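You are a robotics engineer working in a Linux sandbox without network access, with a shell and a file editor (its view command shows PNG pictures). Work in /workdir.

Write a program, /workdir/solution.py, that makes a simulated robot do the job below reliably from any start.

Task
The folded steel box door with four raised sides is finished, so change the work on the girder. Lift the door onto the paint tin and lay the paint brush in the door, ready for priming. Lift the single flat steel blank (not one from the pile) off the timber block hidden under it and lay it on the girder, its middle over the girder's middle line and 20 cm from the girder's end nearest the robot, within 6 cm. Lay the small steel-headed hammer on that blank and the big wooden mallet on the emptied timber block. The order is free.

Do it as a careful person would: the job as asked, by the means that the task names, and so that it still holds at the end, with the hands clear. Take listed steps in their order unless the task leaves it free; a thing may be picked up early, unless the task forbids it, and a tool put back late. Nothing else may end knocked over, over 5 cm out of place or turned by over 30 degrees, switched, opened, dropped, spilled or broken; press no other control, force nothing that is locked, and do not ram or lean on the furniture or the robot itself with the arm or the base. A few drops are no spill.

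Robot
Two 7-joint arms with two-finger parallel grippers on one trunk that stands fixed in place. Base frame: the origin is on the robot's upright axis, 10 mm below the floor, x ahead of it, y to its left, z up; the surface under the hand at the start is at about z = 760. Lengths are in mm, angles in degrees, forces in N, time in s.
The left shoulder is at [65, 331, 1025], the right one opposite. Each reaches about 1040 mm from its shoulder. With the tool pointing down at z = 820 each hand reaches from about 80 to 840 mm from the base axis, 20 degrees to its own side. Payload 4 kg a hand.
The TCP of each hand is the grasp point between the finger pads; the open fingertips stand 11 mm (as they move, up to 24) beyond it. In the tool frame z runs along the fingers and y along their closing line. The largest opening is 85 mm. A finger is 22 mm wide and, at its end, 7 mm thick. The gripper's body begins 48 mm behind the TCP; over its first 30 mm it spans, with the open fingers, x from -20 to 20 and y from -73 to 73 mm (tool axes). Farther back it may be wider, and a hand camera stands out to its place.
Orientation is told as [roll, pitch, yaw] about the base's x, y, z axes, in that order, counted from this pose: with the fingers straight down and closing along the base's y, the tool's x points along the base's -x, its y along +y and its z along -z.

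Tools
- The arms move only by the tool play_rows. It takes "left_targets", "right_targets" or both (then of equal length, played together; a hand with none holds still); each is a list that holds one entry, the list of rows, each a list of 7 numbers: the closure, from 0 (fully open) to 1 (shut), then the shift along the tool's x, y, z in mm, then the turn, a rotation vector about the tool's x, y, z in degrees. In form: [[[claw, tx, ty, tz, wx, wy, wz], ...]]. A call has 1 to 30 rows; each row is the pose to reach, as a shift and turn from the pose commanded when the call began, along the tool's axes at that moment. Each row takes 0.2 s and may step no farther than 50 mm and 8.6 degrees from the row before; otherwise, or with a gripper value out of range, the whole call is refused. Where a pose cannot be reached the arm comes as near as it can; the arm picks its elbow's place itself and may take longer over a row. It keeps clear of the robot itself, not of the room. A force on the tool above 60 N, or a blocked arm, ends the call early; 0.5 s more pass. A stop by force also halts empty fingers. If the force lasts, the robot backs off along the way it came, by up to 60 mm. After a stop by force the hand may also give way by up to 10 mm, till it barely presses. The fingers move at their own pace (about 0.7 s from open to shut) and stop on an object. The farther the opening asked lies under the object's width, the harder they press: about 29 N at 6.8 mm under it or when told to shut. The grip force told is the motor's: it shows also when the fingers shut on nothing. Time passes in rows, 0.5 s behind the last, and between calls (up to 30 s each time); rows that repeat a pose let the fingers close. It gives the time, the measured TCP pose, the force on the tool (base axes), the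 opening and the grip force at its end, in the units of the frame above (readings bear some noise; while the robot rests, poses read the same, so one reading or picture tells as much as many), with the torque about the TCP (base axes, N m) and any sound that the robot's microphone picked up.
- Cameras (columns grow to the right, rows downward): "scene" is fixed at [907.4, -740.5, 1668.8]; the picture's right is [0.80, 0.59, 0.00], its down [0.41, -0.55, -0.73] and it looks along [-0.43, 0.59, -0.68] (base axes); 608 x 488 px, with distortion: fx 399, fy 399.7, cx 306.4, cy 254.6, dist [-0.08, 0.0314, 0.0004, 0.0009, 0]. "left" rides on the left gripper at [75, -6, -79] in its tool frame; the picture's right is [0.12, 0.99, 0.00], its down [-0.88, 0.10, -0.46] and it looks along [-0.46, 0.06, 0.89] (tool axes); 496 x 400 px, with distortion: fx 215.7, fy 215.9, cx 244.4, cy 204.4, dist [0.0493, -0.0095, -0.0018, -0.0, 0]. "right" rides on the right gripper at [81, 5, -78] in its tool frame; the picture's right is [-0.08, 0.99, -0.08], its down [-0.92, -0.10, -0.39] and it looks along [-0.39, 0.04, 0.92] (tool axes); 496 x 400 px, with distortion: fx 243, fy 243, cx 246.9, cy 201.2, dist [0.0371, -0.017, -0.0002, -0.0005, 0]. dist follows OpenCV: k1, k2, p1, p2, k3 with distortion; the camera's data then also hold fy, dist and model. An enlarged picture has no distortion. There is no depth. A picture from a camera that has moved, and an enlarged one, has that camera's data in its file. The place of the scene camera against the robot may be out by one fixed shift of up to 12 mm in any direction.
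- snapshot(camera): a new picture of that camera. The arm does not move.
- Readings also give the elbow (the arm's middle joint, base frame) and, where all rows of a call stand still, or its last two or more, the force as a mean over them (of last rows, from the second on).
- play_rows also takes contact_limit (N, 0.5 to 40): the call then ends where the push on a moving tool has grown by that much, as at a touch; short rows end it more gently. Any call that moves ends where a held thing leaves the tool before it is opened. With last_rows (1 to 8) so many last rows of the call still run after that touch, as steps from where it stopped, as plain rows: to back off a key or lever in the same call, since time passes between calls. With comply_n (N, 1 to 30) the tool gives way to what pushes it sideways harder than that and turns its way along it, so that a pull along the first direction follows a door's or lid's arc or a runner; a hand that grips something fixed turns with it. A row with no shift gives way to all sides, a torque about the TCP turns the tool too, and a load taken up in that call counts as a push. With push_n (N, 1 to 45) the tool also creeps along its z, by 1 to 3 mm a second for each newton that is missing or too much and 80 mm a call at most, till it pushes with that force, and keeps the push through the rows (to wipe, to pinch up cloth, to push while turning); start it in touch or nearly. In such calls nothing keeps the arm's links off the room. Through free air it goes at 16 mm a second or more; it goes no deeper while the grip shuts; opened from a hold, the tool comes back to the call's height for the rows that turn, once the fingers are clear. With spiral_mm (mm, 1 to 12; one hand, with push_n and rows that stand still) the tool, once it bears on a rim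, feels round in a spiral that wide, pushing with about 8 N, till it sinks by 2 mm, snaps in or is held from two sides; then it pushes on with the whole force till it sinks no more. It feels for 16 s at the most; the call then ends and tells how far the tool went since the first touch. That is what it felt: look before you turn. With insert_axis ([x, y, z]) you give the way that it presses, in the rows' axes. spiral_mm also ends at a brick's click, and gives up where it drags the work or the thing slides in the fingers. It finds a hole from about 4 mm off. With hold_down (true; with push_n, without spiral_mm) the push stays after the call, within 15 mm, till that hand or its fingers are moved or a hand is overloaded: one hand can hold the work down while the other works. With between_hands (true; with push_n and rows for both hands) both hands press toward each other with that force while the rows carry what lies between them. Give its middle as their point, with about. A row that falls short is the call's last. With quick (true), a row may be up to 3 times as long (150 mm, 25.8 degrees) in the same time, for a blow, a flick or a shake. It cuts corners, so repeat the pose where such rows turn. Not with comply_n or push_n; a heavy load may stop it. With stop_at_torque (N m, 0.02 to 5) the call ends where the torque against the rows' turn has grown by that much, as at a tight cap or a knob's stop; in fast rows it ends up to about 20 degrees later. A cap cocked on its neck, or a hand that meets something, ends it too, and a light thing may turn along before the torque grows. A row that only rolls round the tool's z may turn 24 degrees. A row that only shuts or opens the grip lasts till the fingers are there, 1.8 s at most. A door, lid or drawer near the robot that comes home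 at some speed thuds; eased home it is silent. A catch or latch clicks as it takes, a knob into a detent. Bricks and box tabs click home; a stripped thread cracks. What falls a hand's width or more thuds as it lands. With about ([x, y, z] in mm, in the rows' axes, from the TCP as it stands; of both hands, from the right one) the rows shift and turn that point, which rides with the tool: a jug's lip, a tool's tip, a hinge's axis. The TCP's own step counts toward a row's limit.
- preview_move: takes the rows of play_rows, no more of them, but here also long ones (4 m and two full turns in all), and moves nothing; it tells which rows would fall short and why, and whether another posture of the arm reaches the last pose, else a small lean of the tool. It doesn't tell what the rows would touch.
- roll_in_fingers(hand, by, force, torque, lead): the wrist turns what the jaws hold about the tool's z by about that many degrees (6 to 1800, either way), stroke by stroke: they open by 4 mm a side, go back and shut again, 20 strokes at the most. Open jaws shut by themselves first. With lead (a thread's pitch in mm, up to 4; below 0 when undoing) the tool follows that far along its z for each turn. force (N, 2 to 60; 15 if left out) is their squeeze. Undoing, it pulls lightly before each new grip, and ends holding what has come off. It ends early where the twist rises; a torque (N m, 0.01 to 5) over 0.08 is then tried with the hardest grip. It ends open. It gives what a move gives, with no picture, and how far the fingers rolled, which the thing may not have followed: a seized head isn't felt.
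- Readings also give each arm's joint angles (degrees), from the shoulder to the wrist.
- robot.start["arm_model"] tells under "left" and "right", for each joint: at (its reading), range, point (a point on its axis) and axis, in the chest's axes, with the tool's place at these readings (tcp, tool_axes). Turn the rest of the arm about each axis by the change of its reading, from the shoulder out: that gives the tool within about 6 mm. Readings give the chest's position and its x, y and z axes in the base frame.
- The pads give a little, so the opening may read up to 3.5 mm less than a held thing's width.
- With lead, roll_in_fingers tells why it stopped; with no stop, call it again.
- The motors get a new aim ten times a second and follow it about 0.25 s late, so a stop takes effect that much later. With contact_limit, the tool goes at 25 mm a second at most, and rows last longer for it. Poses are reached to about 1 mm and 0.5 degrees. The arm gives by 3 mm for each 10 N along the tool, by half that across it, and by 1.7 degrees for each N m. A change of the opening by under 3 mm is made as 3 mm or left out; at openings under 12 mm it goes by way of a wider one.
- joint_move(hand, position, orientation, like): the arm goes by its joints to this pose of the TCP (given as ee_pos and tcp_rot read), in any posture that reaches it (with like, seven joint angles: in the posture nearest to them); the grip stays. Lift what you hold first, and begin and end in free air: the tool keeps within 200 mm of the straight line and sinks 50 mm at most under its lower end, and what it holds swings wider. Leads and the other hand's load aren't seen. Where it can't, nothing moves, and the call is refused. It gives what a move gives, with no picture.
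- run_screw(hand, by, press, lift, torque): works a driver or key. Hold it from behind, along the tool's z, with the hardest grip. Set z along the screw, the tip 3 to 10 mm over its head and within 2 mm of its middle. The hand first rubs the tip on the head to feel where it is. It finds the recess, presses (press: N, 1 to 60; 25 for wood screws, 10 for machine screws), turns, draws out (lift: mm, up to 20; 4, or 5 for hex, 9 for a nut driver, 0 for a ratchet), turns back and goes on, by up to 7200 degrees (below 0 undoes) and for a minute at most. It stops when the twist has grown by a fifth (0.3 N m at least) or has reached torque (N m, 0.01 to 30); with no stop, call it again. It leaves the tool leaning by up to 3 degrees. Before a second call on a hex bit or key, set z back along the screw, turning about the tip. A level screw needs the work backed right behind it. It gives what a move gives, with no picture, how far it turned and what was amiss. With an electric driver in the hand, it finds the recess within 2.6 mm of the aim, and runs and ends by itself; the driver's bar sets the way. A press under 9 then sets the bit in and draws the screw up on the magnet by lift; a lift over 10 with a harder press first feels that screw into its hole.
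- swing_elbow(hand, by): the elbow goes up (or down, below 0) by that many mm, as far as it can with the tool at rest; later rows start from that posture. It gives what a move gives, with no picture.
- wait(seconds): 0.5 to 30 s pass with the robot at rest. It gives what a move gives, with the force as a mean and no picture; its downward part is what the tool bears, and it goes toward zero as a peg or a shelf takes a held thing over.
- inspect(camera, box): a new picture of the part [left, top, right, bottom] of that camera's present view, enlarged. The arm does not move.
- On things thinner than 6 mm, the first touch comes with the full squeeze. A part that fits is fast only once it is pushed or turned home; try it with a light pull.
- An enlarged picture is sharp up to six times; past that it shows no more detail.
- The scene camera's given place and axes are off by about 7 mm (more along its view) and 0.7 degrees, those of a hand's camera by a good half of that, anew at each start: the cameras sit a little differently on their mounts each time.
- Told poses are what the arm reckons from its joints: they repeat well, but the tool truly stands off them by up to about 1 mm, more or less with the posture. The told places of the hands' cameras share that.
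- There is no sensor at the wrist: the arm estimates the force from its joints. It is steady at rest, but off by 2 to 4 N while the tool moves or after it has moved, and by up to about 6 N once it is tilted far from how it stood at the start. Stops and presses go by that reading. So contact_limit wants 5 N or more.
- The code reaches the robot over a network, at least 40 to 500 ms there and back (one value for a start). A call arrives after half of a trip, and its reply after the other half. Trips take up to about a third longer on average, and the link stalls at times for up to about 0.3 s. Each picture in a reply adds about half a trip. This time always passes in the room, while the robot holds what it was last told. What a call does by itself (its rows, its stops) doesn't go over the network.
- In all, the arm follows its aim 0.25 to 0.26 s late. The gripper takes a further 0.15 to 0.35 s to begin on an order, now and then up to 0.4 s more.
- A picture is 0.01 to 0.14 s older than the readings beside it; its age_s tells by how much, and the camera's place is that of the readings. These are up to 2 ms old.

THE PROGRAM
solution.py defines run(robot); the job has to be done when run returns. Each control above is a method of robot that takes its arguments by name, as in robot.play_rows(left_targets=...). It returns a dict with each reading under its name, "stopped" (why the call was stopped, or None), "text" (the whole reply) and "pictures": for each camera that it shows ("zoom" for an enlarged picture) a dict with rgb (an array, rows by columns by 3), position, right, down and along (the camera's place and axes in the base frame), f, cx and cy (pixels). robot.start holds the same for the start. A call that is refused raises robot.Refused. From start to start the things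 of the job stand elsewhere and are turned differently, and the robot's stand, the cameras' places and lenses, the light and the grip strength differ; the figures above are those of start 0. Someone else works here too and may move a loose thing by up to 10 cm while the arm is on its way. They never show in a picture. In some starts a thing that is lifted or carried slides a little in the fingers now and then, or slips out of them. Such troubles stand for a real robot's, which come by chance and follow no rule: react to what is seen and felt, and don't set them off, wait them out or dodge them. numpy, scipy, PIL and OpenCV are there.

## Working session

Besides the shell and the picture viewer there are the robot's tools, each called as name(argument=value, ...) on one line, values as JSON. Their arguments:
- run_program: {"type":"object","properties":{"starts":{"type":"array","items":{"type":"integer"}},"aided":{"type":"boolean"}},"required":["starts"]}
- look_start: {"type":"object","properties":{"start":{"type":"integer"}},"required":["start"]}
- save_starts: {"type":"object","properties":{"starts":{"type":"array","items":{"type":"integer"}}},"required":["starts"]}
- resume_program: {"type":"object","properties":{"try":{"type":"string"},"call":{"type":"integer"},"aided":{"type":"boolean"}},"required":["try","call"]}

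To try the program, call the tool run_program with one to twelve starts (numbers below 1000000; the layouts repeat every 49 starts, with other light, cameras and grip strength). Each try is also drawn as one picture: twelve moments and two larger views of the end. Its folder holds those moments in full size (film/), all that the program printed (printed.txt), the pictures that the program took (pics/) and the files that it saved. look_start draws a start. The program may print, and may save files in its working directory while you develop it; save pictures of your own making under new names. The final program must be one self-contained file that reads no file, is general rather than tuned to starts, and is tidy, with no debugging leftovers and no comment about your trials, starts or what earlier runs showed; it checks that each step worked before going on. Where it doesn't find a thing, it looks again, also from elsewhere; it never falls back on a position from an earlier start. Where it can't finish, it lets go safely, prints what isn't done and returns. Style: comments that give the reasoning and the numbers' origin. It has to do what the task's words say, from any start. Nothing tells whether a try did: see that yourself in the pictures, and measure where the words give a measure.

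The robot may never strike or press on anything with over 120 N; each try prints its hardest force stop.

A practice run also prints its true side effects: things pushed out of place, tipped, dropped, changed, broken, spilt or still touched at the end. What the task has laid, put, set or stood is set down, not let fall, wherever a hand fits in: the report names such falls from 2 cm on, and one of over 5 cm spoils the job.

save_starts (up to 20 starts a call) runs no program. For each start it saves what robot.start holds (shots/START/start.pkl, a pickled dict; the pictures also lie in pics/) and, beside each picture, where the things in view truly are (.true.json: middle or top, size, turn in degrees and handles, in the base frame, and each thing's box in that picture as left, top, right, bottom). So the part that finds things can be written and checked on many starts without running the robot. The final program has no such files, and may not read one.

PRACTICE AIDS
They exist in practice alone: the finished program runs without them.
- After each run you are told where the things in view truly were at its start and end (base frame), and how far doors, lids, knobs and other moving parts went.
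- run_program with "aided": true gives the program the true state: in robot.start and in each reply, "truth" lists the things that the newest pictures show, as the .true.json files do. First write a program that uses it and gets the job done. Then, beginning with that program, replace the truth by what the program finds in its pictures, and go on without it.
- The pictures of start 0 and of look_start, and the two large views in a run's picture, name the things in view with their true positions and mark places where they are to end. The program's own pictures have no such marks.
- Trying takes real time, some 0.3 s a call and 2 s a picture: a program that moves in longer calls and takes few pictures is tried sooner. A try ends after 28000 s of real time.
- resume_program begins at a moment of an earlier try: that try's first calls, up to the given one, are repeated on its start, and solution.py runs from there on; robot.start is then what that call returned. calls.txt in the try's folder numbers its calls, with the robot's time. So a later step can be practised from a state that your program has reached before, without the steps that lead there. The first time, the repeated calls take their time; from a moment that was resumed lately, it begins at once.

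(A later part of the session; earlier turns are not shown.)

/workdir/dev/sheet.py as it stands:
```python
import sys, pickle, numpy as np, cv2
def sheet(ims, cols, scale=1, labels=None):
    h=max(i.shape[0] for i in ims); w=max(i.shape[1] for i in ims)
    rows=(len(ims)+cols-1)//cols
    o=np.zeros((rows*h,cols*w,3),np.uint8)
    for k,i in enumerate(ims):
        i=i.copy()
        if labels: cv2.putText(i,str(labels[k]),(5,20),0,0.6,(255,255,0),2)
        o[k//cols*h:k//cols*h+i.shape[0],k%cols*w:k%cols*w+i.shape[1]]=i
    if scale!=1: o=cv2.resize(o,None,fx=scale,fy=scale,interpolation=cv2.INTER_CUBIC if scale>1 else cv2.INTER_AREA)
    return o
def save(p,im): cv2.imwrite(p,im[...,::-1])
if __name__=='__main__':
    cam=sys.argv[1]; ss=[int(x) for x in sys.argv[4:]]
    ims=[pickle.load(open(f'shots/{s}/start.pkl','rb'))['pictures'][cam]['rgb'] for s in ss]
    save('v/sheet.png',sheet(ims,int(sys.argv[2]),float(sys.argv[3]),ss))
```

View /workdir/v/a.png

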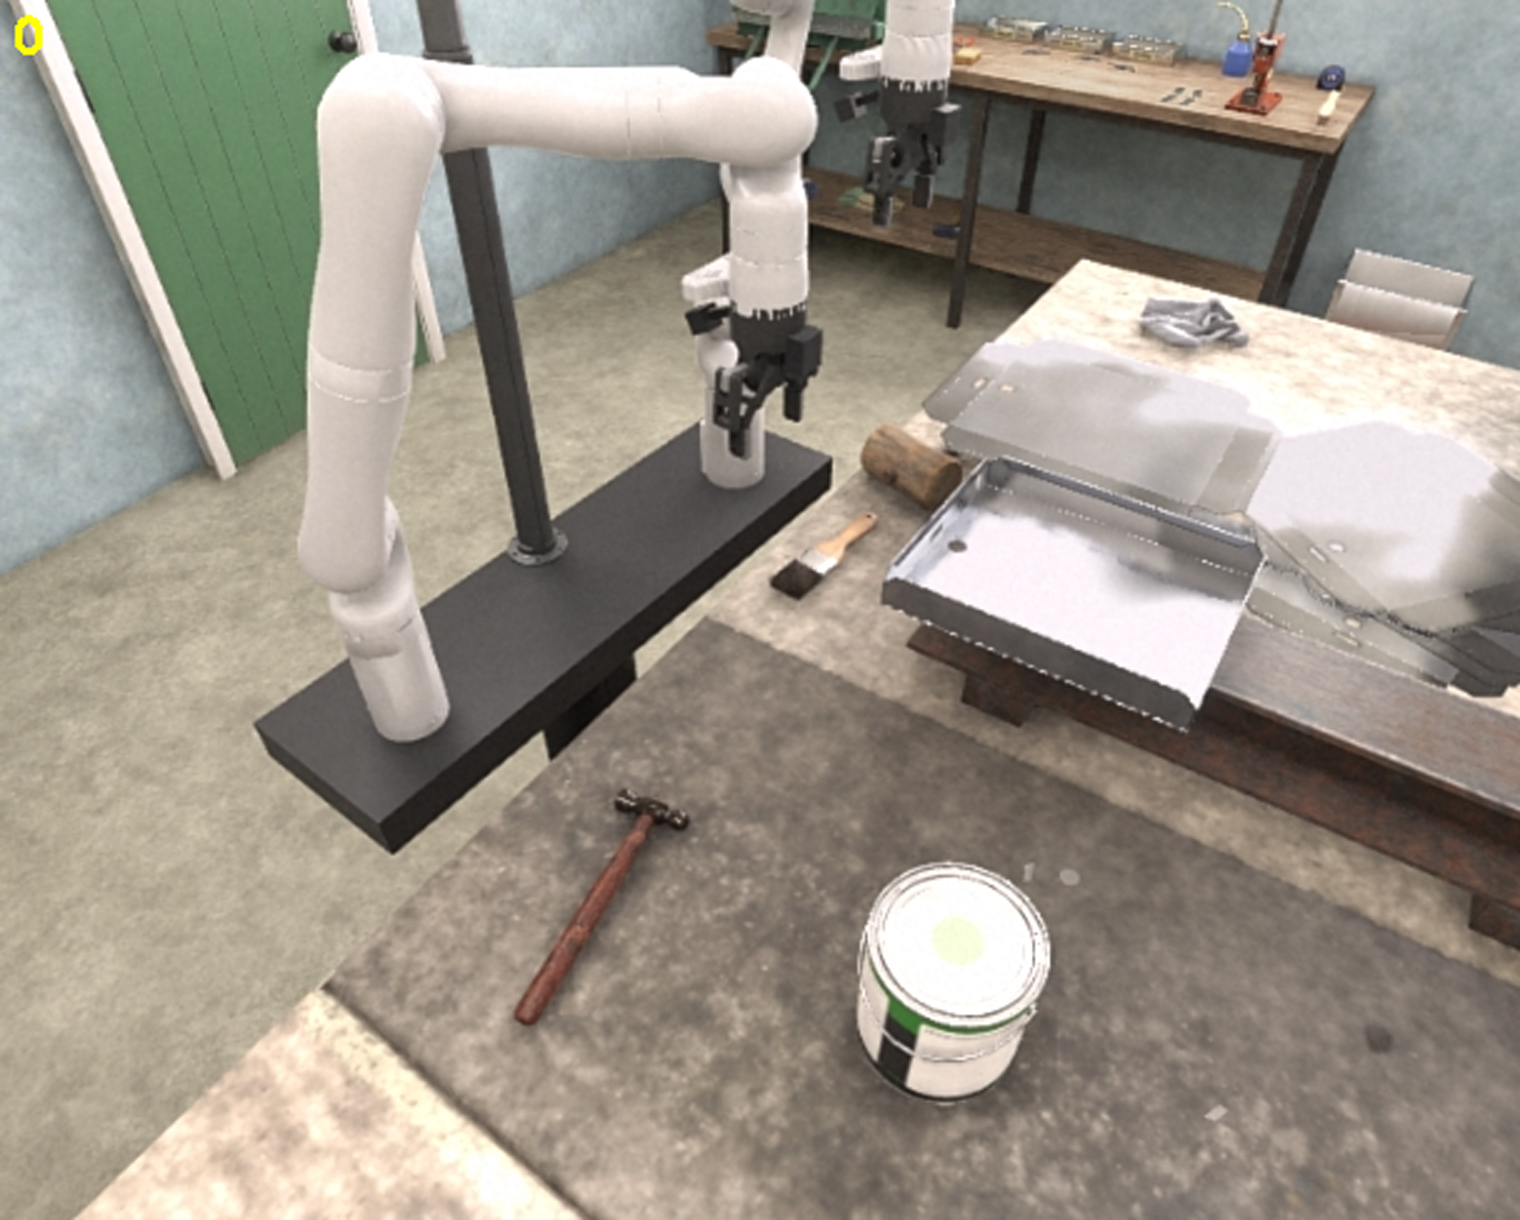

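View /workdir/v/sheet.png

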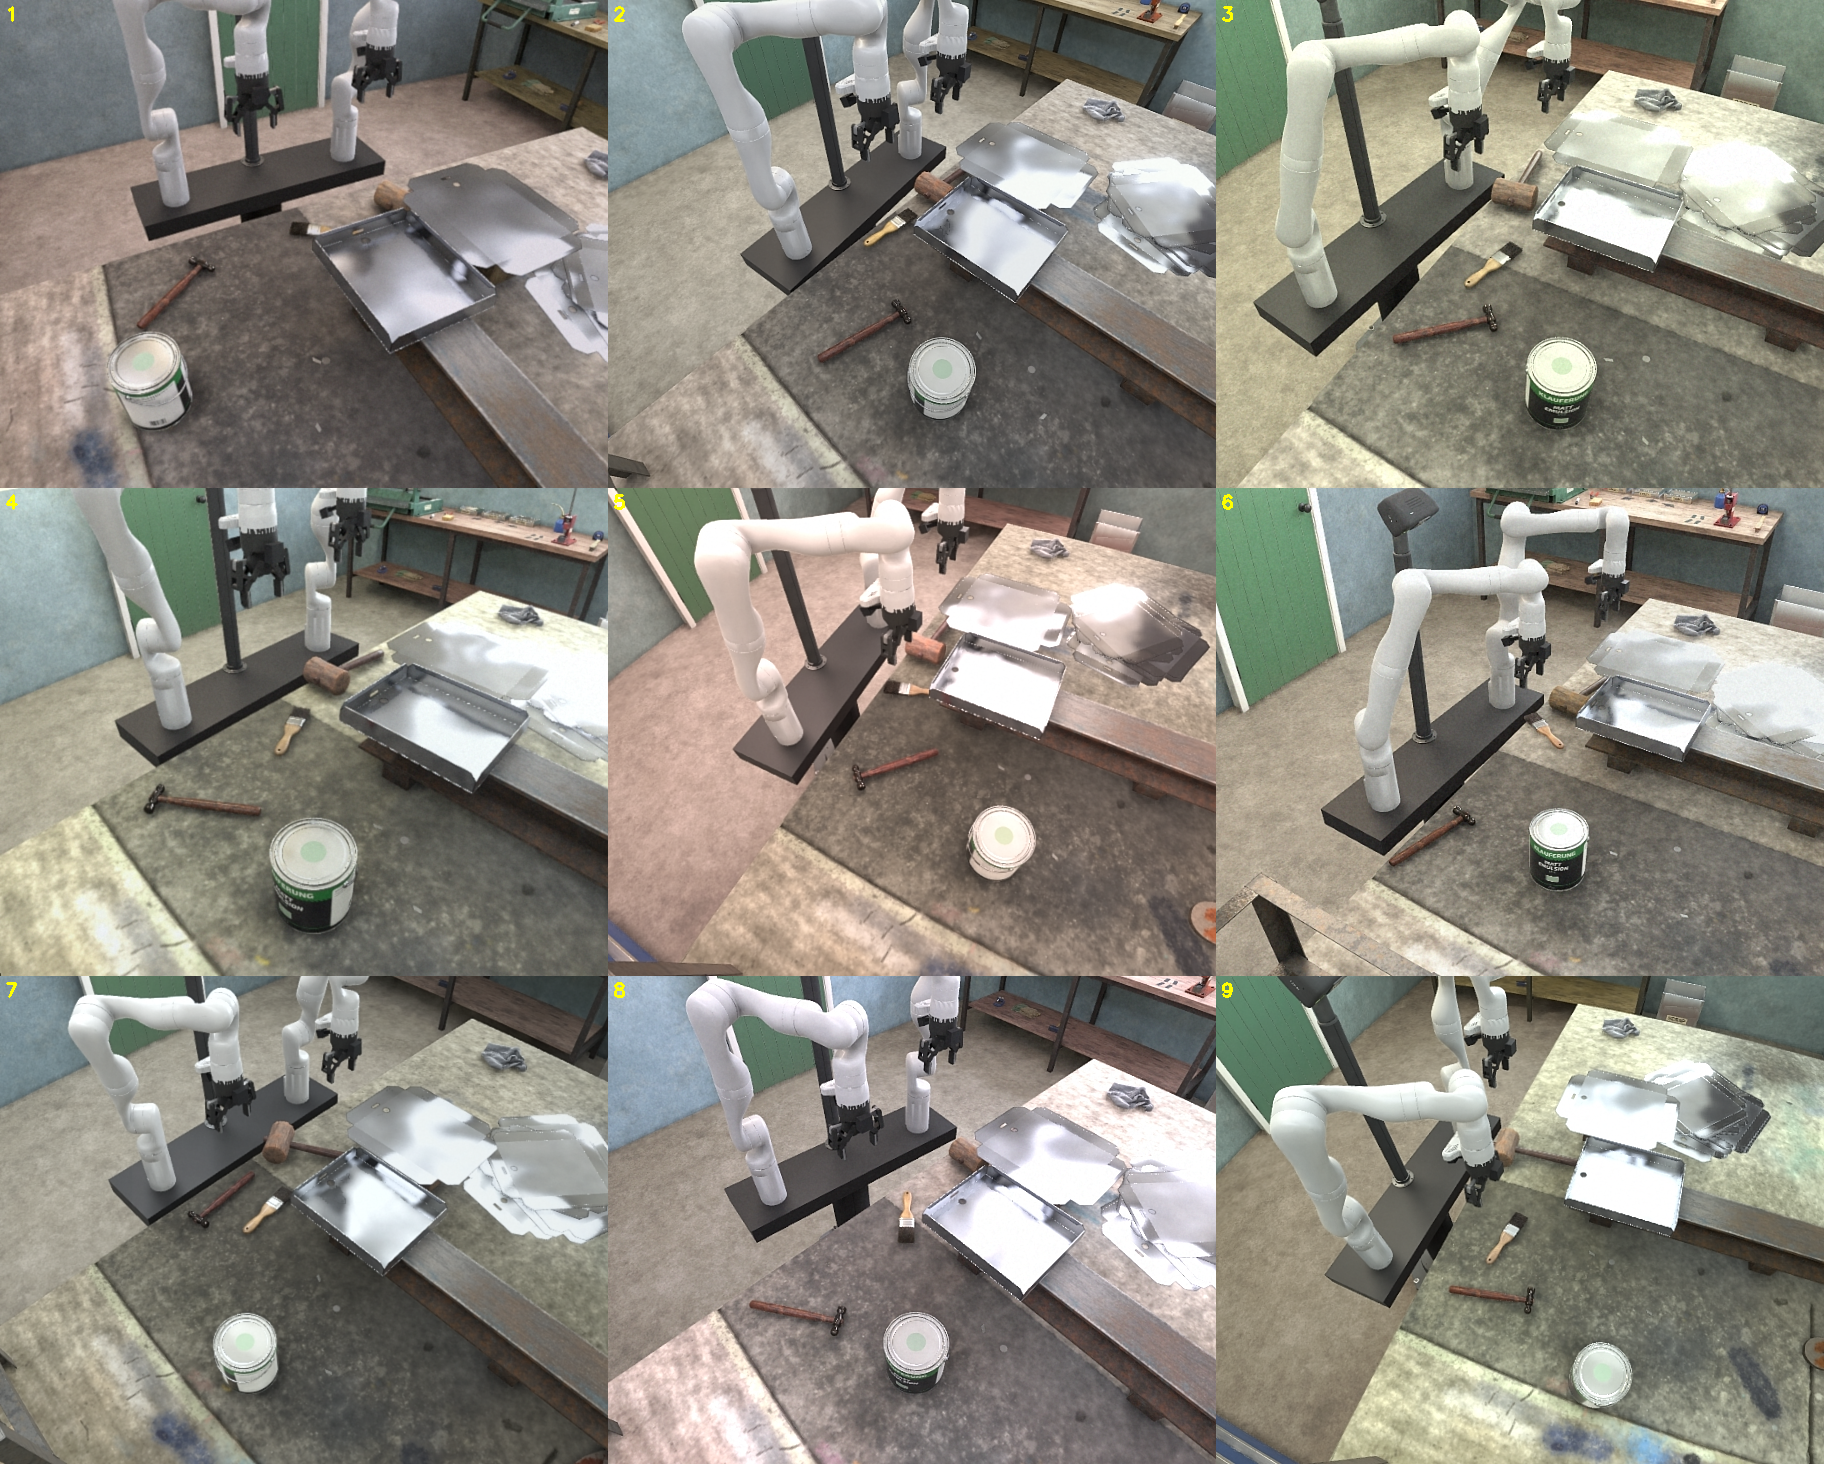

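```bash
cd /workdir; cat > dev/tab.py <<'E'
import json,pickle,numpy as np
def truth(s):
    d={}
    for c in ['scene','left','right']:
        for t in json.load(open(f'shots/{s}/pics/000_{c}.true.json'))['things']:
            d.setdefault(t['name'],t)
    return d
if __name__=='__main__':
  names=['folded box door','sheet metal blank','timber block','steel girder','paint tin','paint brush','ball-pein hammer','wooden mallet']
  alln=set()
  for s in range(49):
    d=truth(s); alln|=set(d)
    o=f'{s:2d} '
    for n in names:
        t=d.get(n)
        if t is None: o+=' --- |'; continue
        o+='%4d %4d %4d|'%(t['centre'][0],t['centre'][1],t['yaw'])
    print(o, d['steel girder']['foot_top_z'])
  print(alln)
  for n in names:
    print(n,set((tuple(truth(s)[n]['size']),truth(s)[n]['tilt']) for s in range(49) if n in truth(s)))
E
python3 dev/tab.py
```

```text
 0  687  143  -87| 567  517  -87| 567  517  -87|1321  179  -87| 786 -303  175| 317  219  -92| 446 -400  103| 353  553 -104| [759.0, 936.0]
 1  844   13  -90| 745  393  -90| 745  393  -90|1479   15  -90| 802 -573  -40| 447   41 -125| 500 -452  125| 407  431  -72| [741.0, 918.0]
 2  624  -62  -96| 565  326  -96| 565  326  -96|1256 -126  -96| 715 -453  170| 274  -88   79| 460 -447   68| 327  260  -96| [760.0, 937.0]
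 3  670  228  -84| 534  596  -84| 534  596  -84|1302  294  -84| 791 -246   35| 409   36   82| 442 -231   50| 268  442  -75| [754.0, 931.0]
 4  756  -63  -92| 668  319  -92| 668  319  -92|1391  -79  -92| 769 -494   -3| 368 -140  115| 417 -490 -146| 291  238  -93| [747.0, 924.0]
 5  667   -1  -93| 585  383  -93| 585  383  -93|1301  -28  -93| 816 -435  122| 377    5 -165| 456 -297 -135| 350  315  -93| [758.0, 935.0]
 6  657  231  -88| 543  607  -88| 543  607  -88|1291  258  -88| 654 -298   19| 306  226  151| 298 -394   76| 333  507  -96| [759.0, 936.0]
 7  730  -57  -91| 636  324  -91| 636  324  -91|1365  -63  -91| 775 -558 -165| 422 -166   97| 280 -228  -84| 347  123 -148| [746.0, 923.0]
 8  750   68  -84| 613  436  -84| 613  436  -84|1382  134  -84| 852 -309   26| 442  -20  -39| 536 -486   41| 368  449  -87| [758.0, 935.0]
 9  780  138  -88| 665  513  -88| 665  513  -88|1414  166  -88| 873 -434  -81| 447 -101   81| 489 -312   13| 408  281 -170| [755.0, 932.0]
10  712  116  -94| 638  502  -94| 638  502  -94|1345   76  -94| 782 -386   67| 479   52   89| 473 -264  -32| 397  437  -90| [749.0, 926.0]
11  669  104  -86| 543  476  -86| 543  476  -86|1302  152  -86| 732 -347 -165| 340   37  -61| 394 -349   46| 320  369  -86| [745.0, 922.0]
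12  826   28  -88| 712  404  -88| 712  404  -88|1460   54  -88| 827 -560   85| 471   30  163| 567 -434  170| 414  339 -101| [742.0, 919.0]
13  713   41  -94| 638  426  -94| 638  426  -94|1347    4  -94| 739 -402   42| 378   42  -47| 395 -491   83| 437  499  -96| [742.0, 919.0]
14  775   -5  -89| 668  373  -89| 668  373  -89|1410   10  -89| 819 -366 -164| 358 -227   25| 497 -430  152| 359   54   73| [744.0, 921.0]
15  731   18  -96| 670  406  -96| 670  406  -96|1363  -44  -96| 534 -430    9| 468 -127  170| 352 -392   86| 415  131   85| [740.0, 917.0]
16  668   34  -84| 527  402  -84| 527  402  -84|1298  107  -84| 659 -343  -24| 354    6    1| 380 -312  -11| 290  262  -98| [751.0, 928.0]
17  695  190  -91| 605  572  -91| 605  572  -91|1330  178  -91| 693 -190 -110| 363  139   14| 350 -106 -100| 376  501  -96| [741.0, 918.0]
18  706  -20  -92| 619  362  -92| 619  362  -92|1341  -38  -92| 668 -480   51| 401  -76  -49| 392 -438   89| 337  329 -106| [753.0, 930.0]
19  658  138  -93| 577  523  -93| 577  523  -93|1292  109  -93| 551 -361  106| 301  -94   87| 301 -452   64| 335  371  -82| [744.0, 921.0]
20  721  -19  -88| 606  356  -88| 606  356  -88|1356   10  -88| 676 -431   -5| 336 -122  -76| 427 -403  -97| 372  220  -84| [747.0, 924.0]
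21  790  -13  -87| 673  362  -87| 673  362  -87|1424   19  -87| 784 -495  121| 373 -238 -128| 500 -423  176| 371  271  -67| [755.0, 932.0]
22  735   66  -83| 592  431  -83| 592  431  -83|1365  141  -83| 911 -352  -22| 541 -149  106| 475 -420  -16| 328  269  -70| [740.0, 917.0]
23  701  116  -86| 577  490  -86| 577  490  -86|1334  160  -86| 762 -428  -53| 345   38  -56| 396 -311  -69| 536  318  179| [759.0, 936.0]
24  649  157  -88| 536  534  -88| 536  534  -88|1283  182  -88| 729 -433 -139| 275  116 -118| 379 -438  101| 523  332 -167| [752.0, 929.0]
25  688   49  -84| 548  416  -84| 548  416  -84|1319  121  -84| 777 -507   60| 490 -217  112| 363 -428  -77| 319  311  -80| [756.0, 933.0]
26  782  -65  -92| 699  318  -92| 699  318  -92|1417  -89  -92| 668 -551  -69| 359 -399  113| 523 -347  -74| 418   32   57| [756.0, 933.0]
27  717  171  -86| 592  544  -86| 592  544  -86|1350  218  -86| 651 -421  -72| 508 -183   76| 376 -272  -87| 441  326 -154| [757.0, 934.0]
28  715  -48  -94| 643  338  -94| 643  338  -94|1348  -92  -94| 713 -649   34| 373 -207  -79| 398 -418   22| 401  287  -91| [747.0, 924.0]
29  696  137  -92| 607  520  -92| 607  520  -92|1331  122  -92| 687 -252  -84| 359  177  175| 402 -312 -171| 527  359 -158| [744.0, 921.0]
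30  688  161  -96| 627  549  -96| 627  549  -96|1320  100  -96| 650 -210 -116| 371   78   78| 439 -259   85| 377  429  -94| [759.0, 936.0]
31  738  124  -94| 664  510  -94| 664  510  -94|1372   86  -94| 619 -384  -85| 393   60   19| 384 -472   93| 391  465  -93| [741.0, 918.0]
32  661  141  -93| 578  525  -93| 578  525  -93|1295  116  -93| 603 -339  -78| 328   -8  -98| 339 -455   48| 340  360   87| [759.0, 936.0]
33  724    5  -96| 662  393  -96| 662  393  -96|1357  -54  -96| 641 -608  119| 297 -245  -97| 450 -291  -98| 493  226  165| [744.0, 921.0]
34  650   72  -85| 517  442  -85| 517  442  -85|1282  132  -85| 777 -510 -177| 348  -23    9| 495 -330  -69| 383  261 -171| [750.0, 927.0]
35  651   72  -92| 562  455  -92| 562  455  -92|1286   57  -92| 643 -402 -115| 321 -106  169| 361 -348  -10| 336  367  -95| [746.0, 923.0]
36  764   53  -93| 687  438  -93| 687  438  -93|1398   19  -93| 687 -455 -146| 455    4 -122| 394 -286  -11| 463  357 -101| [750.0, 927.0]
37  652   13  -93| 574  399  -93| 574  399  -93|1286  -20  -93| 518 -422  -35| 443 -197   12| 270 -490   73| 344  324  -96| [760.0, 937.0]
38  660   60  -90| 558  440  -90| 558  440  -90|1295   68  -90| 762 -425  -59| 282   18  -90| 395 -286  -62| 331  366  -92| [752.0, 929.0]
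39  775  174  -85| 644  544  -85| 644  544  -85|1408  230  -85| 811 -309   10| 398    3  -72| 456 -233  -14| 344  505  -73| [752.0, 929.0]
40  686   72  -96| 624  459  -96| 624  459  -96|1319   12  -96| 676 -443  -63| 359    2  156| 411 -320   45| 494  304  174| [744.0, 921.0]
41  712  255  -86| 583  626  -86| 583  626  -86|1345  308  -86| 783 -274   51| 406  196   78| 395 -193  -99| 357  547  -80| [740.0, 917.0]
42  604  -61  -90| 506  319  -90| 506  319  -90|1239  -60  -90| 630 -399  115| 276 -155  -87| 293 -506   -9| 275  228  -90| [748.0, 925.0]
43  696   30  -92| 607  413  -92| 607  413  -92|1331   15  -92| 603 -403  168| 382  -51  -27| 365 -328    3| 375  323  -90| [745.0, 922.0]
44  694  118  -86| 569  490  -86| 569  490  -86|1327  165  -86| 759 -341  151| 373   62  132| 496 -289  116| 310  395  -87| [747.0, 924.0]
45  645   50  -92| 559  433  -92| 559  433  -92|1280   31  -92| 691 -564  103| 320   16 -113| 414 -400   43| 323  359  -92| [743.0, 920.0]
46  688  177  -85| 558  547  -85| 558  547  -85|1321  232  -85| 730 -373   59| 405    2   16| 561 -292  109| 286  461  -79| [754.0, 931.0]
47  787   59  -96| 727  446  -96| 727  446  -96|1419   -3  -96| 676 -449 -161| 434  -69  -24| 360 -308  -78| 481  508  -98| [759.0, 936.0]
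48  698  -94  -94| 626  292  -94| 626  292  -94|1332 -136  -94| 821 -464  -34| 282 -245  -91| 400 -460  160| 392  352  -90| [748.0, 925.0]
{'sheet metal blank', 'wooden mallet', 'lock end hem of the folded box door', 'lock end flange of the seventh blank', 'left side flange of the folded box door', 'left side hem of the folded box door', 'paint brush', 'lock end flange of the folded box door', 'lock end hem of the seventh blank', 'right side hem of the seventh blank', 'right side flange of the seventh blank', 'steel girder', 'right side hem of the folded box door', 'timber block', 'folded box door', 'paint tin', 'right side flange of the folded box door', 'ball-pein hammer'}
folded box door {((277.0, 338.0, 1.0), 0)}
sheet metal blank {((277.0, 338.0, 1.0), 0)}
timber block {((120.0, 230.0, 177.0), 0)}
steel girder {((133.0, 1600.0, 177.0), 0)}
paint tin {((150.0, 150.0, 158.0), 0)}
paint brush {((220.0, 51.0, 17.0), 0)}
ball-pein hammer {((276.0, 85.0, 26.0), 1)}
wooden mallet {((360.0, 145.0, 84.0), 5)}
```

```bash
cd /workdir; python3 dev/sheet.py left 3 1.2 0 1 2 3 4 5 6 7 8; cp v/sheet.png v/a.png;  python3 dev/sheet.py right 3 1.2 0 1 2 3 4 5 6 7 8
```

```text
(no output)
```

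View /workdir/v/a.png

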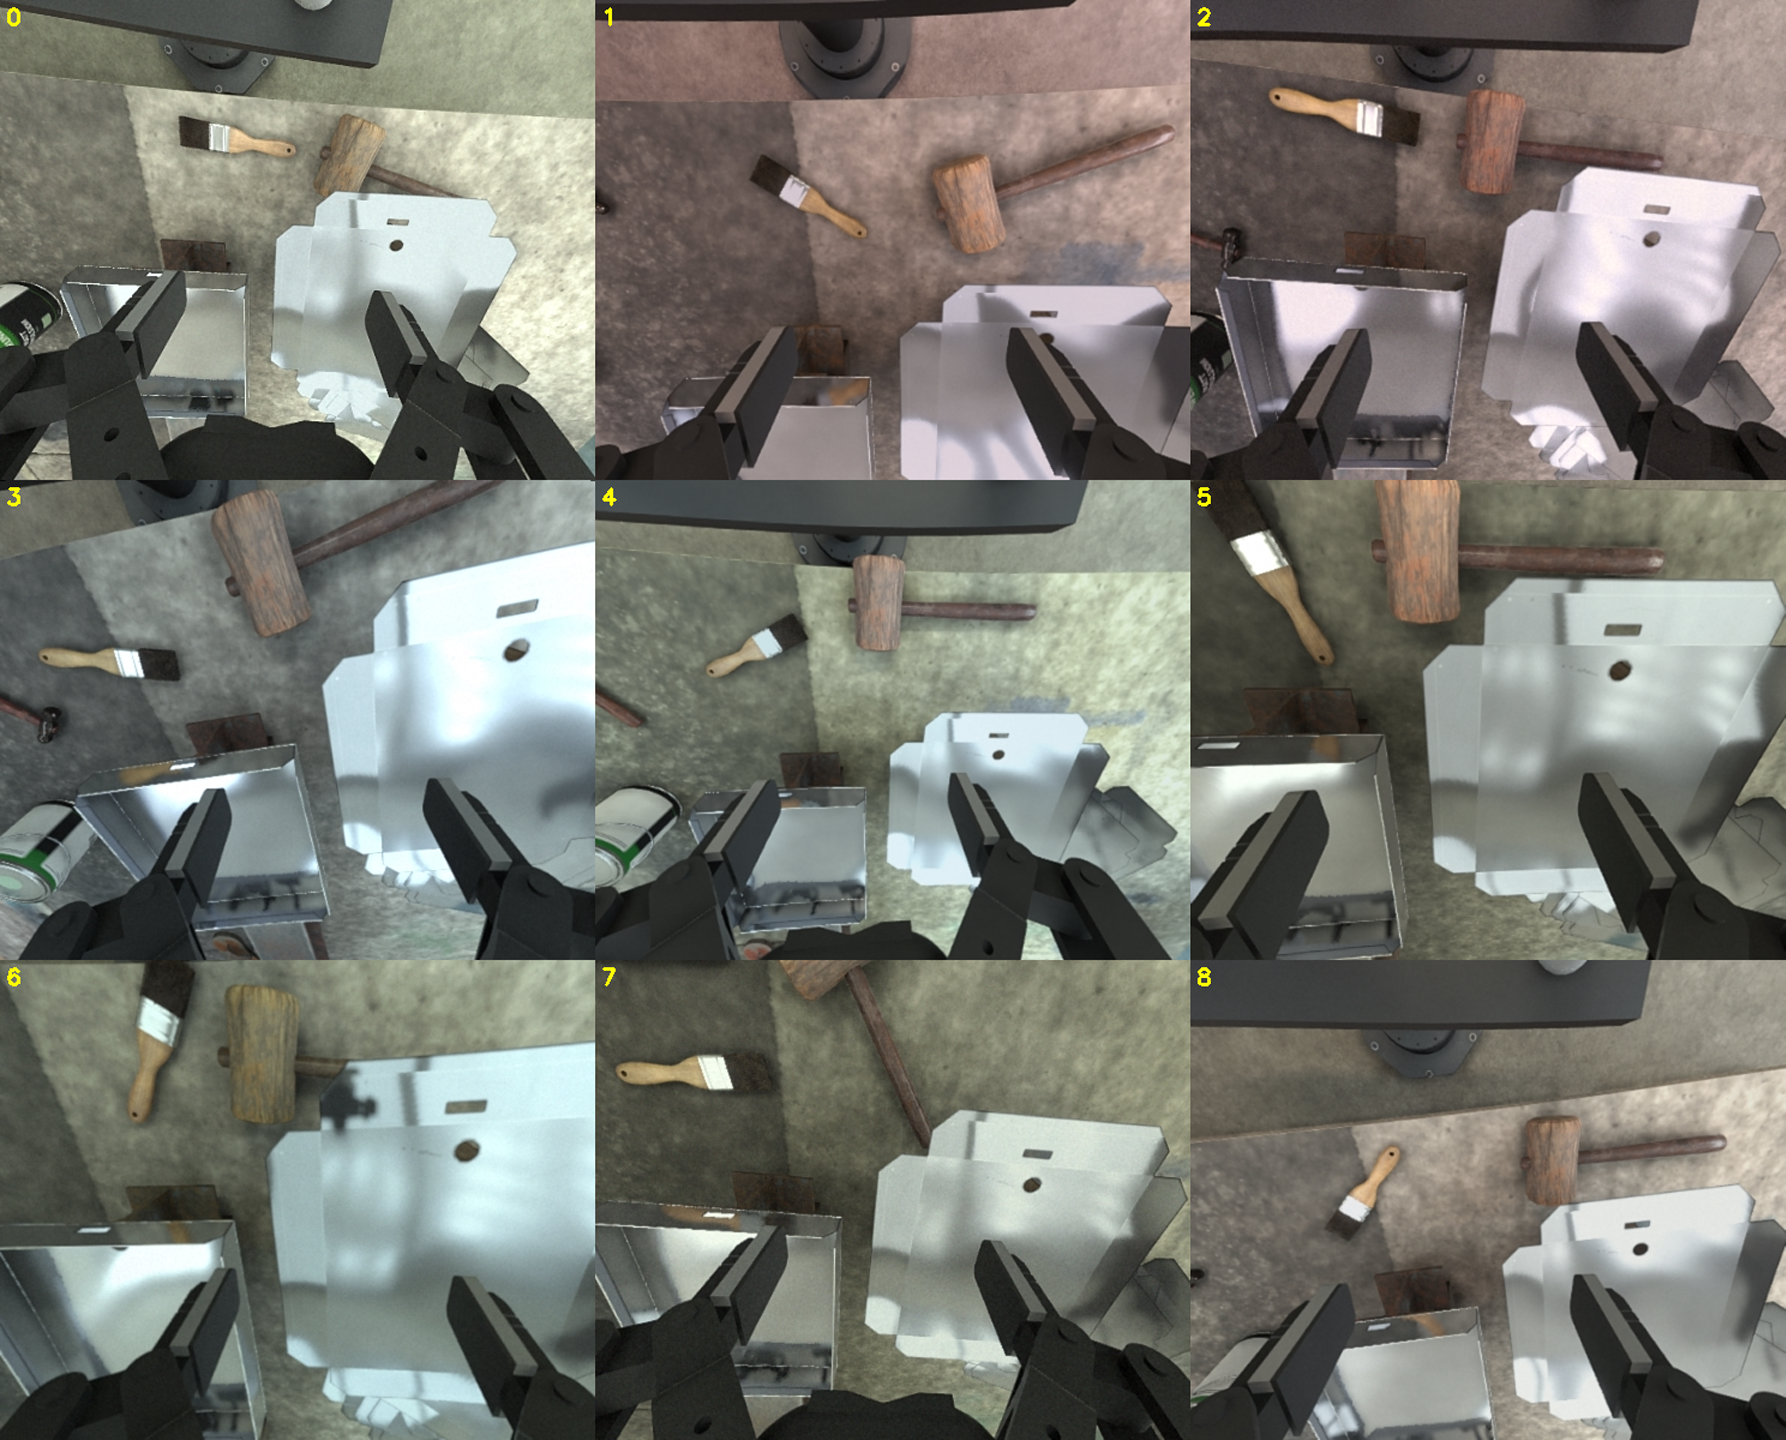

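```bash
cd /workdir; cat > dev/lib0.py <<'E'
import numpy as np, cv2, pickle
from scipy.spatial.transform import Rotation as Rot
np.set_printoptions(precision=1, suppress=True, linewidth=160)
R0 = np.diag([-1.0, 1.0, -1.0])
def rot_of(rpy): return Rot.from_euler('xyz', rpy, degrees=True).as_matrix() @ R0
def rpy_of(R): return Rot.from_matrix(R @ R0).as_euler('xyz', degrees=True)
def rv(axis, deg):
    a=np.asarray(axis,float); return Rot.from_rotvec(a/np.linalg.norm(a)*np.radians(deg)).as_matrix()
def Rz(d): return rv([0,0,1],d)
def unit(v):
    v=np.asarray(v,float); return v/np.linalg.norm(v)
def frame(z,y):
    z=unit(z); y=np.asarray(y,float); y=unit(y-z*(y@z)); return np.c_[np.cross(y,z),y,z]
class Bot:
    def __init__(s, robot):
        s.r=robot; s.last=robot.start; s.truth={}
        s.take(robot.start)
        s.cmd={h:s.pose(h) for h in('left','right')}
        s.claw={h:(0.0 if s.last[h+'_grip_width']>80 else 1.0) for h in('left','right')}
    def take(s,rep):
        if 'left_ee_pos' in rep: s.last=rep
        for t in rep.get('truth',[]) or []: s.truth[t['name']]=t
        return rep
    def pose(s,h): return np.array(s.last[h+'_ee_pos'],float), rot_of(s.last[h+'_tcp_rot'])
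    def show(s,tag,hs=('left','right')):
        for h in hs:
            l=s.last
            print(f"{tag} t={l['t']} {h} p={l[h+'_ee_pos']} r={l[h+'_tcp_rot']} F={l[h+'_wrist_force']} T={l[h+'_ft_torque']} w={l[h+'_grip_width']} g={l[h+'_finger_force']} q={l[h+'_joint angles']} stop={l['stopped']}")
    def go(s, goals, claw=None, step=40, astep=7, hold=0, **kw):
        """goals: hand -> (p,R)"""
        n=1
        for h,(p,R) in goals.items():
            p0,Ra=s.cmd[h]
            n=max(n,int(np.ceil(np.linalg.norm(np.array(p)-p0)/step)),int(np.ceil(np.degrees(Rot.from_matrix(Ra.T@R).magnitude())/astep)))
        paths={}
        for h,(p,R) in goals.items():
            p0,Ra=s.cmd[h]; w=Rot.from_matrix(Ra.T@R).as_rotvec()
            paths[h]=[(p0+(np.array(p)-p0)*k/n, Ra@Rot.from_rotvec(w*k/n).as_matrix()) for k in list(range(1,n+1))+[n]*hold]
            if claw is not None: s.claw[h]=claw
        return s.play(paths,**kw)
    def play(s,paths,**kw):
        n=len(next(iter(paths.values())))
        for i in range(0,n,30):
            a={}
            for h,pa in paths.items():
                p0,Ra=s.cmd[h]
                a[h+'_targets']=[[[float(s.claw[h])]+[float(x) for x in Ra.T@(p-p0)]+[float(x) for x in np.degrees(Rot.from_matrix(Ra.T@R).as_rotvec())] for p,R in pa[i:i+30]]]
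            rep=s.take(s.r.play_rows(**a,**kw))
            for h,pa in paths.items():
                s.cmd[h]=s.pose(h) if rep['stopped'] else pa[i:i+30][-1]
            if rep['stopped']: print('STOP',rep['stopped']); break
        return rep
    def grip(s,h,c):
        hs=[h] if isinstance(h,str) else h
        return s.go({k:s.cmd[k] for k in hs},claw=c,hold=2)
    def jm(s,h,p,R,like=None):
        kw={} if like is None else {'like':[float(x) for x in like]}
        rep=s.take(s.r.joint_move(hand=h,position=[float(x) for x in p],orientation=[float(x) for x in rpy_of(R)],**kw))
        s.cmd[h]=s.pose(h); return rep
    def snap(s,c): return s.take(s.r.snapshot(camera=c))
E
cat > dev/e1.py <<'E'
def run(robot):
    b=Bot(robot)
    print(robot.start.keys())
    D=b.truth['folded box door']; B=b.truth['sheet metal blank']
    c=np.array(D['centre']); G=Rz(D['yaw']+90)
    cb=np.array(B['centre'])
    rep=b.go({'left':(cb+[0,0,260],rv([0,1,0],0)@R0),'right':(c+[-100,-130,220],R0)},claw=0)
    print(rep.keys()); print(rep['text']); print(list(rep['pictures']))
    rep=b.snap('left'); print(rep.keys()); print(rep['text'])
    b.snap('right')
    R=G@rv([0,1,0],-20)@R0
    p=c+G@[0,-138.5,22]
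    b.go({'right':(p-R[:,2]*90,R)},claw=0.5); b.show('pre',['right'])
    b.snap('right')
    b.go({'right':(p,R)},step=15); b.show('in',['right'])
    b.grip('right',1); b.show('shut',['right'])
    b.snap('right')
    for dz in (10,20,40,80):
        rep=b.go({'right':(p+[0,0,dz],R)},step=5,hold=3); b.show(f'up{dz}',['right'])
        b.snap('scene'); print(b.truth['folded box door'])
    print(rep['text'])
    b.snap('right')
    b.take(robot.inspect(camera='scene',box=[330,130,530,300]))
    b.go({'right':(p,R)},step=5,hold=3); b.show('down',['right'])
    b.grip('right',0.5)
    b.go({'right':(p-R[:,2]*90,R)})
E
cat dev/lib0.py dev/e1.py > solution.py
```

```text
(no output)
```

run_program(starts=[0], aided=true)

```text
start 0: the program ran to its end; ended at 27 s after 21 calls; force stops 0; side effects: none; picture: runs/004_start0/film.png
truly, at the start (base frame, mm): folded box door middle [687.0, 143.0, 937.0], turned -87.0 degrees; paint tin middle [786.0, -303.0, 838.0], turned 175.0 degrees; paint brush middle [317.0, 219.0, 768.0], turned -92.0 degrees; sheet metal blank middle [567.0, 517.0, 937.0], turned -87.0 degrees; steel girder middle [1321.0, 179.0, 848.0], turned -87.0 degrees; ball-pein hammer middle [446.0, -400.0, 771.0], turned 103.0 degrees; wooden mallet middle [353.0, 553.0, 791.0], turned -104.0 degrees; timber block middle [567.0, 517.0, 848.0], turned -87.0 degrees; lock end hem of the folded box door middle [519.0, 134.0, 977.0], turned to 172.0 degrees (shut 0.0, open 90.0); lock end flange of the folded box door middle [518.0, 134.0, 960.0], turned to 90.0 degrees (shut 0.0, open 90.0); right side hem of the folded box door middle [694.0, 5.0, 977.0], turned to 172.0 degrees (shut 0.0, open 90.0); lock end hem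 of the seventh blank middle [347.0, 506.0, 937.0], turned to 0.0 degrees (shut 0.0, open 90.0); lock end flange of the seventh blank middle [376.0, 508.0, 937.0], turned to 0.0 degrees (shut 0.0, open 90.0); right side flange of the folded box door middle [694.0, 4.0, 960.0], turned to 90.0 degrees (shut 0.0, open 90.0); right side hem of the seventh blank middle [577.0, 327.0, 937.0], turned to 0.0 degrees (shut 0.0, open 90.0); right side flange of the seventh blank middle [576.0, 356.0, 937.0], turned to 0.0 degrees (shut 0.0, open 90.0)
truly, at the end (base frame, mm): folded box door middle [691.0, 140.0, 937.0], turned -87.0 degrees; paint tin middle [786.0, -303.0, 838.0], turned 175.0 degrees; paint brush middle [317.0, 219.0, 768.0], turned -92.0 degrees; sheet metal blank middle [567.0, 517.0, 937.0], turned -87.0 degrees; steel girder middle [1321.0, 179.0, 848.0], turned -87.0 degrees; ball-pein hammer middle [446.0, -400.0, 771.0], turned 103.0 degrees; wooden mallet middle [353.0, 553.0, 791.0], turned -104.0 degrees; right side hem of the folded box door middle [699.0, 2.0, 977.0], turned to 172.0 degrees (shut 0.0, open 90.0); right side flange of the folded box door middle [699.0, 1.0, 960.0], turned to 89.9 degrees (shut 0.0, open 90.0); lock end hem of the folded box door middle [523.0, 130.0, 977.0], turned to 172.0 degrees (shut 0.0, open 90.0); lock end flange of the folded box door middle [522.0, 130.0, 960.0], turned to 90.0 degrees (shut 0.0, open 90.0); hinge end hem of the folded box door middle [859.0, 149.0, 977.0], turned to 172.0 degrees (shut 0.0, open 90.0); left side hem of the folded box door middle [683.0, 277.0, 977.0], turned to 172.0 degrees (shut 0.0, open 90.0); hinge end flange of the folded box door middle [860.0, 149.0, 960.0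], turned to 90.0 degrees (shut 0.0, open 90.0); right side flange of the seventh blank middle [576.0, 356.0, 937.0], turned to 0.0 degrees (shut 0.0, open 90.0); left side flange of the folded box door middle [683.0, 278.0, 960.0], turned to 90.0 degrees (shut 0.0, open 90.0)
truly, parts that move: lock end hem of the folded box door turns from 0 (shut) to 90 (open) degrees: 172 at the start, 172 to 172 on the way, 172 at the end; lock end flange of the folded box door turns from 0 (shut) to 90 (open) degrees: 90 at the start, 90 to 90 on the way, 90 at the end; right side hem of the folded box door turns from 0 (shut) to 90 (open) degrees: 172 at the start, 172 to 172 on the way, 172 at the end; lock end hem of the seventh blank turns from 0 (shut) to 90 (open) degrees: 0 at the start, 0 to 0 on the way, 0 at the end; lock end flange of the seventh blank turns from 0 (shut) to 90 (open) degrees: 0 at the start, 0 to 0 on the way, 0 at the end; right side flange of the folded box door turns from 0 (shut) to 90 (open) degrees: 90 at the start, 89.9 to 90 on the way, 89.9 at the end; right side hem of the seventh blank turns from 0 (shut) to 90 (open) degrees: 0 at the start, 0 to 0 on the way, 0 at the end; right side flange of the seventh blank turns from 0 (shut) to 90 (open) degrees: 0 at the start, 0 to 0 on the way, 0 at the end
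5, 42.1, -6.3, 65.0, 16.7, 56.1, 141.6] stop=None
shut t=8.3 right p=[653.3, -2.6, 959.1] r=[1.3, -21.0, 3.2] F=[-0.1, -3.1, 12.4] T=[0.1, 0.02, 0.36] w=2.8 g=23.8 q=[29.7, 41.5, -6.4, 66.0, 16.8, 54.9, 142.0] stop=None
up10 t=10.1 right p=[653.5, -1.2, 963.0] r=[0.2, -20.6, 3.8] F=[2.0, 0.0, 4.9] T=[-0.44, -0.18, 0.36] w=2.5 g=29.0 q=[30.3, 41.8, -6.3, 64.4, 17.2, 56.9, 142.2] stop=None
{'name': 'folded box door', 'centre': [688.0, 140.0, 938.0], 'size': [277.0, 338.0, 1.0], 'yaw': -85.0, 'tilt': 1, 'foot_top_z': [935.0, 942.0]}
up20 t=11.8 right p=[651.2, -0.9, 965.9] r=[-0.9, -20.2, 3.8] F=[0.4, 0.5, -6.9] T=[-1.04, -0.04, 0.14] w=2.5 g=28.3 q=[31.1, 42.1, -5.9, 63.1, 17.6, 59.0, 141.7] stop=None
{'name': 'folded box door', 'centre': [688.0, 139.0, 938.0], 'size': [277.0, 338.0, 1.0], 'yaw': -86.0, 'tilt': 0, 'foot_top_z': [936.0, 939.0]}
up40 t=14.7 right p=[650.9, -0.5, 987.7] r=[-0.1, -20.3, 3.1] F=[1.8, 0.7, -9.1] T=[-1.17, 0.09, -0.15] w=5.6 g=28.8 q=[30.7, 41.1, -6.5, 61.0, 17.1, 61.6, 142.1] stop=None
{'name': 'folded box door', 'centre': [689.0, 137.0, 946.0], 'size': [277.0, 338.0, 1.0], 'yaw': -87.0, 'tilt': 6, 'foot_top_z': [930.0, 962.0]}
up80 t=17.6 right p=[650.8, -0.4, 1028.2] r=[-0.1, -20.2, 3.1] F=[0.9, 0.9, -9.5] T=[-1.49, 0.5, -0.18] w=8.7 g=28.6 q=[30.5, 40.2, -7.3, 55.4, 16.7, 68.1, 143.6] stop=None
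{'name': 'folded box door', 'centre': [691.0, 133.0, 973.0], 'size': [277.0, 338.0, 1.0], 'yaw': -87.0, 'tilt': 11, 'foot_top_z': [943.0, 1003.0]}
t: 17.6
left_ee_pos: [521.5, 479.0, 1201.0]
left_tcp_rot: [0.0, -0.2, 0.0]
left_wrist_force: [-1.6, -0.6, -0.5]
left_mean force: [-1.65, -0.63, -0.45]
left_ft_torque: [0.0, -0.27, -0.07]
left_grip_width: 85.1
left_finger_force: 0.1
left_joint angles: [133.7, -38.1, 102.4, 44.5, 43.0, 117.7, 175.6]
left_elbow: [245.1, 505.2, 1360.1]
right_ee_pos: [650.8, -0.4, 1028.2]
right_tcp_rot: [-0.1, -20.2, 3.1]
right_wrist_force: [0.9, 0.9, -9.5]
right_mean force: [0.61, 0.68, -10.0]
right_ft_torque: [-1.49, 0.5, -0.18]
right_grip_width: 8.7
right_finger_force: 28.6
right_joint angles: [30.5, 40.2, -7.3, 55.4, 16.7, 68.1, 143.6]
right_elbow: [296.1, -197.1, 1346.7]
right joints allow a turn about the tool's z of: [350.0, -40.0]
chest position: [0.2, 0.1, 1025.0]
chest axes: [[1.0, 0.0, -0.0002], [0.0, 1.0, 0.0], [0.0002, 0.0, 1.0]]
down t=22.7 right p=[652.8, -1.2, 961.9] r=[1.9, -20.8, 2.4] F=[-2.5, -4.8, 11.2] T=[-0.17, -0.24, -0.11] w=2.5 g=24.0 q=[30.9, 41.2, -3.9, 65.8, 13.9, 54.9, 143.2] stop=None
```

```bash
cd /workdir; ls runs/004_start0 runs/004_start0/*/; cat runs/004_start0/calls.txt; head -60 runs/004_start0/printed.txt | cut -c1-260
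```

```text
runs/004_start0:
calls.txt
film
film.png
pics
printed.txt
solution.py

runs/004_start0/film/:
00_0s.png
01_6s.png
02_6s.png
03_10s.png
04_12s.png
05_12s.png
06_15s.png
07_15s.png
08_18s.png
09_26s.png
10_26s.png
11_27s.png

runs/004_start0/pics/:
000_left.json
000_left.png
000_right.json
000_right.png
000_scene.json
000_scene.png
002_left.json
002_left.png
003_right.json
003_right.png
005_right.json
005_right.png
009_right.json
009_right.png
011_scene.json
011_scene.png
013_scene.json
013_scene.png
015_scene.json
015_scene.png
017_scene.json
017_scene.png
018_right.json
018_right.png
019_zoom.json
019_zoom.png
1 2.3 s play_rows
2 2.4 s snapshot
3 2.5 s snapshot
4 4.4 s play_rows
5 4.5 s snapshot
6 6.3 s play_rows
7 8.3 s play_rows
8 8.4 s snapshot
9 10.1 s play_rows
10 10.2 s snapshot
11 11.8 s play_rows
12 11.9 s snapshot
13 14.7 s play_rows
14 14.8 s snapshot
15 17.6 s play_rows
16 17.7 s snapshot
17 17.9 s snapshot
18 18.0 s inspect
19 22.7 s play_rows
20 26.1 s play_rows
21 27.3 s play_rows
dict_keys(['stopped', 'text', 't', 'left_ee_pos', 'left_tcp_rot', 'left_wrist_force', 'left_ft_torque', 'left_grip_width', 'left_finger_force', 'left_joint angles', 'left_elbow', 'right_ee_pos', 'right_tcp_rot', 'right_wrist_force', 'right_ft_torque', 'right_g
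dict_keys(['stopped', 'text', 't', 'left_ee_pos', 'left_tcp_rot', 'left_wrist_force', 'left_ft_torque', 'left_grip_width', 'left_finger_force', 'left_joint angles', 'left_elbow', 'left hand out of reach, approached as far as the arm can', 'right_ee_pos', 'righ
t: 2.3
left_ee_pos: [521.4, 479.4, 1200.9]
left_tcp_rot: [0.0, -0.1, 0.0]
left_wrist_force: [-1.8, 0.2, -0.5]
left_ft_torque: [-0.08, -0.27, -0.02]
left_grip_width: 85.1
left_finger_force: 0.0
left_joint angles: [133.8, -38.2, 102.5, 44.3, 43.1, 117.8, 175.6]
left_elbow: [246.1, 504.9, 1359.0]
left hand out of reach, approached as far as the arm can: row 7 (row 7: joint 6, 7 at its end (1 is at the shoulder); short by 21.0 mm and 0.0 degrees)
right_ee_pos: [543.5, 7.5, 1146.0]
right_tcp_rot: [0.0, 0.0, 0.0]
right_wrist_force: [1.0, 2.0, -0.6]
right_ft_torque: [-0.21, 0.18, -0.08]
right_grip_width: 85.1
right_finger_force: 0.2
right_joint angles: [35.1, 48.0, 2.5, 13.7, -2.1, 118.3, 145.6]
right_elbow: [319.1, -155.0, 1306.0]
right hand out of reach, approached as far as the arm can: row 7 (row 7: joint 6 at its end (1 is at the shoulder); short by 18.0 mm and 0.0 degrees)
left joints allow a turn about the tool's z of: [0.0, -360.0]
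right joints allow a turn about the tool's z of: [320.0, -30.0]
chest position: [-0.0, 0.1, 1025.0]
chest axes: [[1.0, -0.0001, 0.0001], [0.0001, 1.0, 0.0], [-0.0001, 0.0, 1.0]]
[]
dict_keys(['stopped', 'text', 'taken', 'truth', 'pictures'])
taken
pre t=4.4 right p=[620.1, -2.5, 1033.5] r=[0.1, -20.1, 3.1] F=[2.3, 2.1, -2.0] T=[-0.4, 0.11, -0.04] w=42.3 g=0.1 q=[32.2, 35.8, -5.9, 62.1, 15.6, 65.9, 142.3] stop=None
in t=6.3 right p=[649.9, 3.8, 956.8] r=[0.9, -20.3, 3.2] F=[-2.3, 3.8, 10.5] T=[-0.03, 0.36, -0.14] w=44.0 g=2.4 q=[30.5, 42.1, -6.3, 65.0, 16.7, 56.1, 141.6] stop=None
shut t=8.3 right p=[653.3, -2.6, 959.1] r=[1.3, -21.0, 3.2] F=[-0.1, -3.1, 12.4] T=[0.1, 0.02, 0.36] w=2.8 g=23.8 q=[29.7, 41.5, -6.4, 66.0, 16.8, 54.9, 142.0] stop=None
up10 t=10.1 right p=[653.5, -1.2, 963.0] r=[0.2, -20.6, 3.8] F=[2.0, 0.0, 4.9] T=[-0.44, -0.18, 0.36] w=2.5 g=29.0 q=[30.3, 41.8, -6.3, 64.4, 17.2, 56.9, 142.2] stop=None
{'name': 'folded box door', 'centre': [688.0, 140.0, 938.0], 'size': [277.0, 338.0, 1.0], 'yaw': -85.0, 'tilt': 1, 'foot_top_z': [935.0, 942.0]}
up20 t=11.8 right p=[651.2, -0.9, 965.9] r=[-0.9, -20.2, 3.8] F=[0.4, 0.5, -6.9] T=[-1.04, -0.04, 0.14] w=2.5 g=28.3 q=[31.1, 42.1, -5.9, 63.1, 17.6, 59.0, 141.7] stop=None
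{'name': 'folded box door', 'centre': [688.0, 139.0, 938.0], 'size': [277.0, 338.0, 1.0], 'yaw': -86.0, 'tilt': 0, 'foot_top_z': [936.0, 939.0]}
up40 t=14.7 right p=[650.9, -0.5, 987.7] r=[-0.1, -20.3, 3.1] F=[1.8, 0.7, -9.1] T=[-1.17, 0.09, -0.15] w=5.6 g=28.8 q=[30.7, 41.1, -6.5, 61.0, 17.1, 61.6, 142.1] stop=None
{'name': 'folded box door', 'centre': [689.0, 137.0, 946.0], 'size': [277.0, 338.0, 1.0], 'yaw': -87.0, 'tilt': 6, 'foot_top_z': [930.0, 962.0]}
up80 t=17.6 right p=[650.8, -0.4, 1028.2] r=[-0.1, -20.2, 3.1] F=[0.9, 0.9, -9.5] T=[-1.49, 0.5, -0.18] w=8.7 g=28.6 q=[30.5, 40.2, -7.3, 55.4, 16.7, 68.1, 143.6] stop=None
{'name': 'folded box door', 'centre': [691.0, 133.0, 973.0], 'size': [277.0, 338.0, 1.0], 'yaw': -87.0, 'tilt': 11, 'foot_top_z': [943.0, 1003.0]}
t: 17.6
left_ee_pos: [521.5, 479.0, 1201.0]
left_tcp_rot: [0.0, -0.2, 0.0]
left_wrist_force: [-1.6, -0.6, -0.5]
left_mean force: [-1.65, -0.63, -0.45]
left_ft_torque: [0.0, -0.27, -0.07]
left_grip_width: 85.1
left_finger_force: 0.1
left_joint angles: [133.7, -38.1, 102.4, 44.5, 43.0, 117.7, 175.6]
left_elbow: [245.1, 505.2, 1360.1]
right_ee_pos: [650.8, -0.4, 1028.2]
right_tcp_rot: [-0.1, -20.2, 3.1]
right_wrist_force: [0.9, 0.9, -9.5]
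right_mean force: [0.61, 0.68, -10.0]
right_ft_torque: [-1.49, 0.5, -0.18]
right_grip_width: 8.7
right_finger_force: 28.6
right_joint angles: [30.5, 40.2, -7.3, 55.4, 16.7, 68.1, 143.6]
right_elbow: [296.1, -197.1, 1346.7]
right joints allow a turn about the tool's z of: [350.0, -40.0]
chest position: [0.2, 0.1, 1025.0]
```

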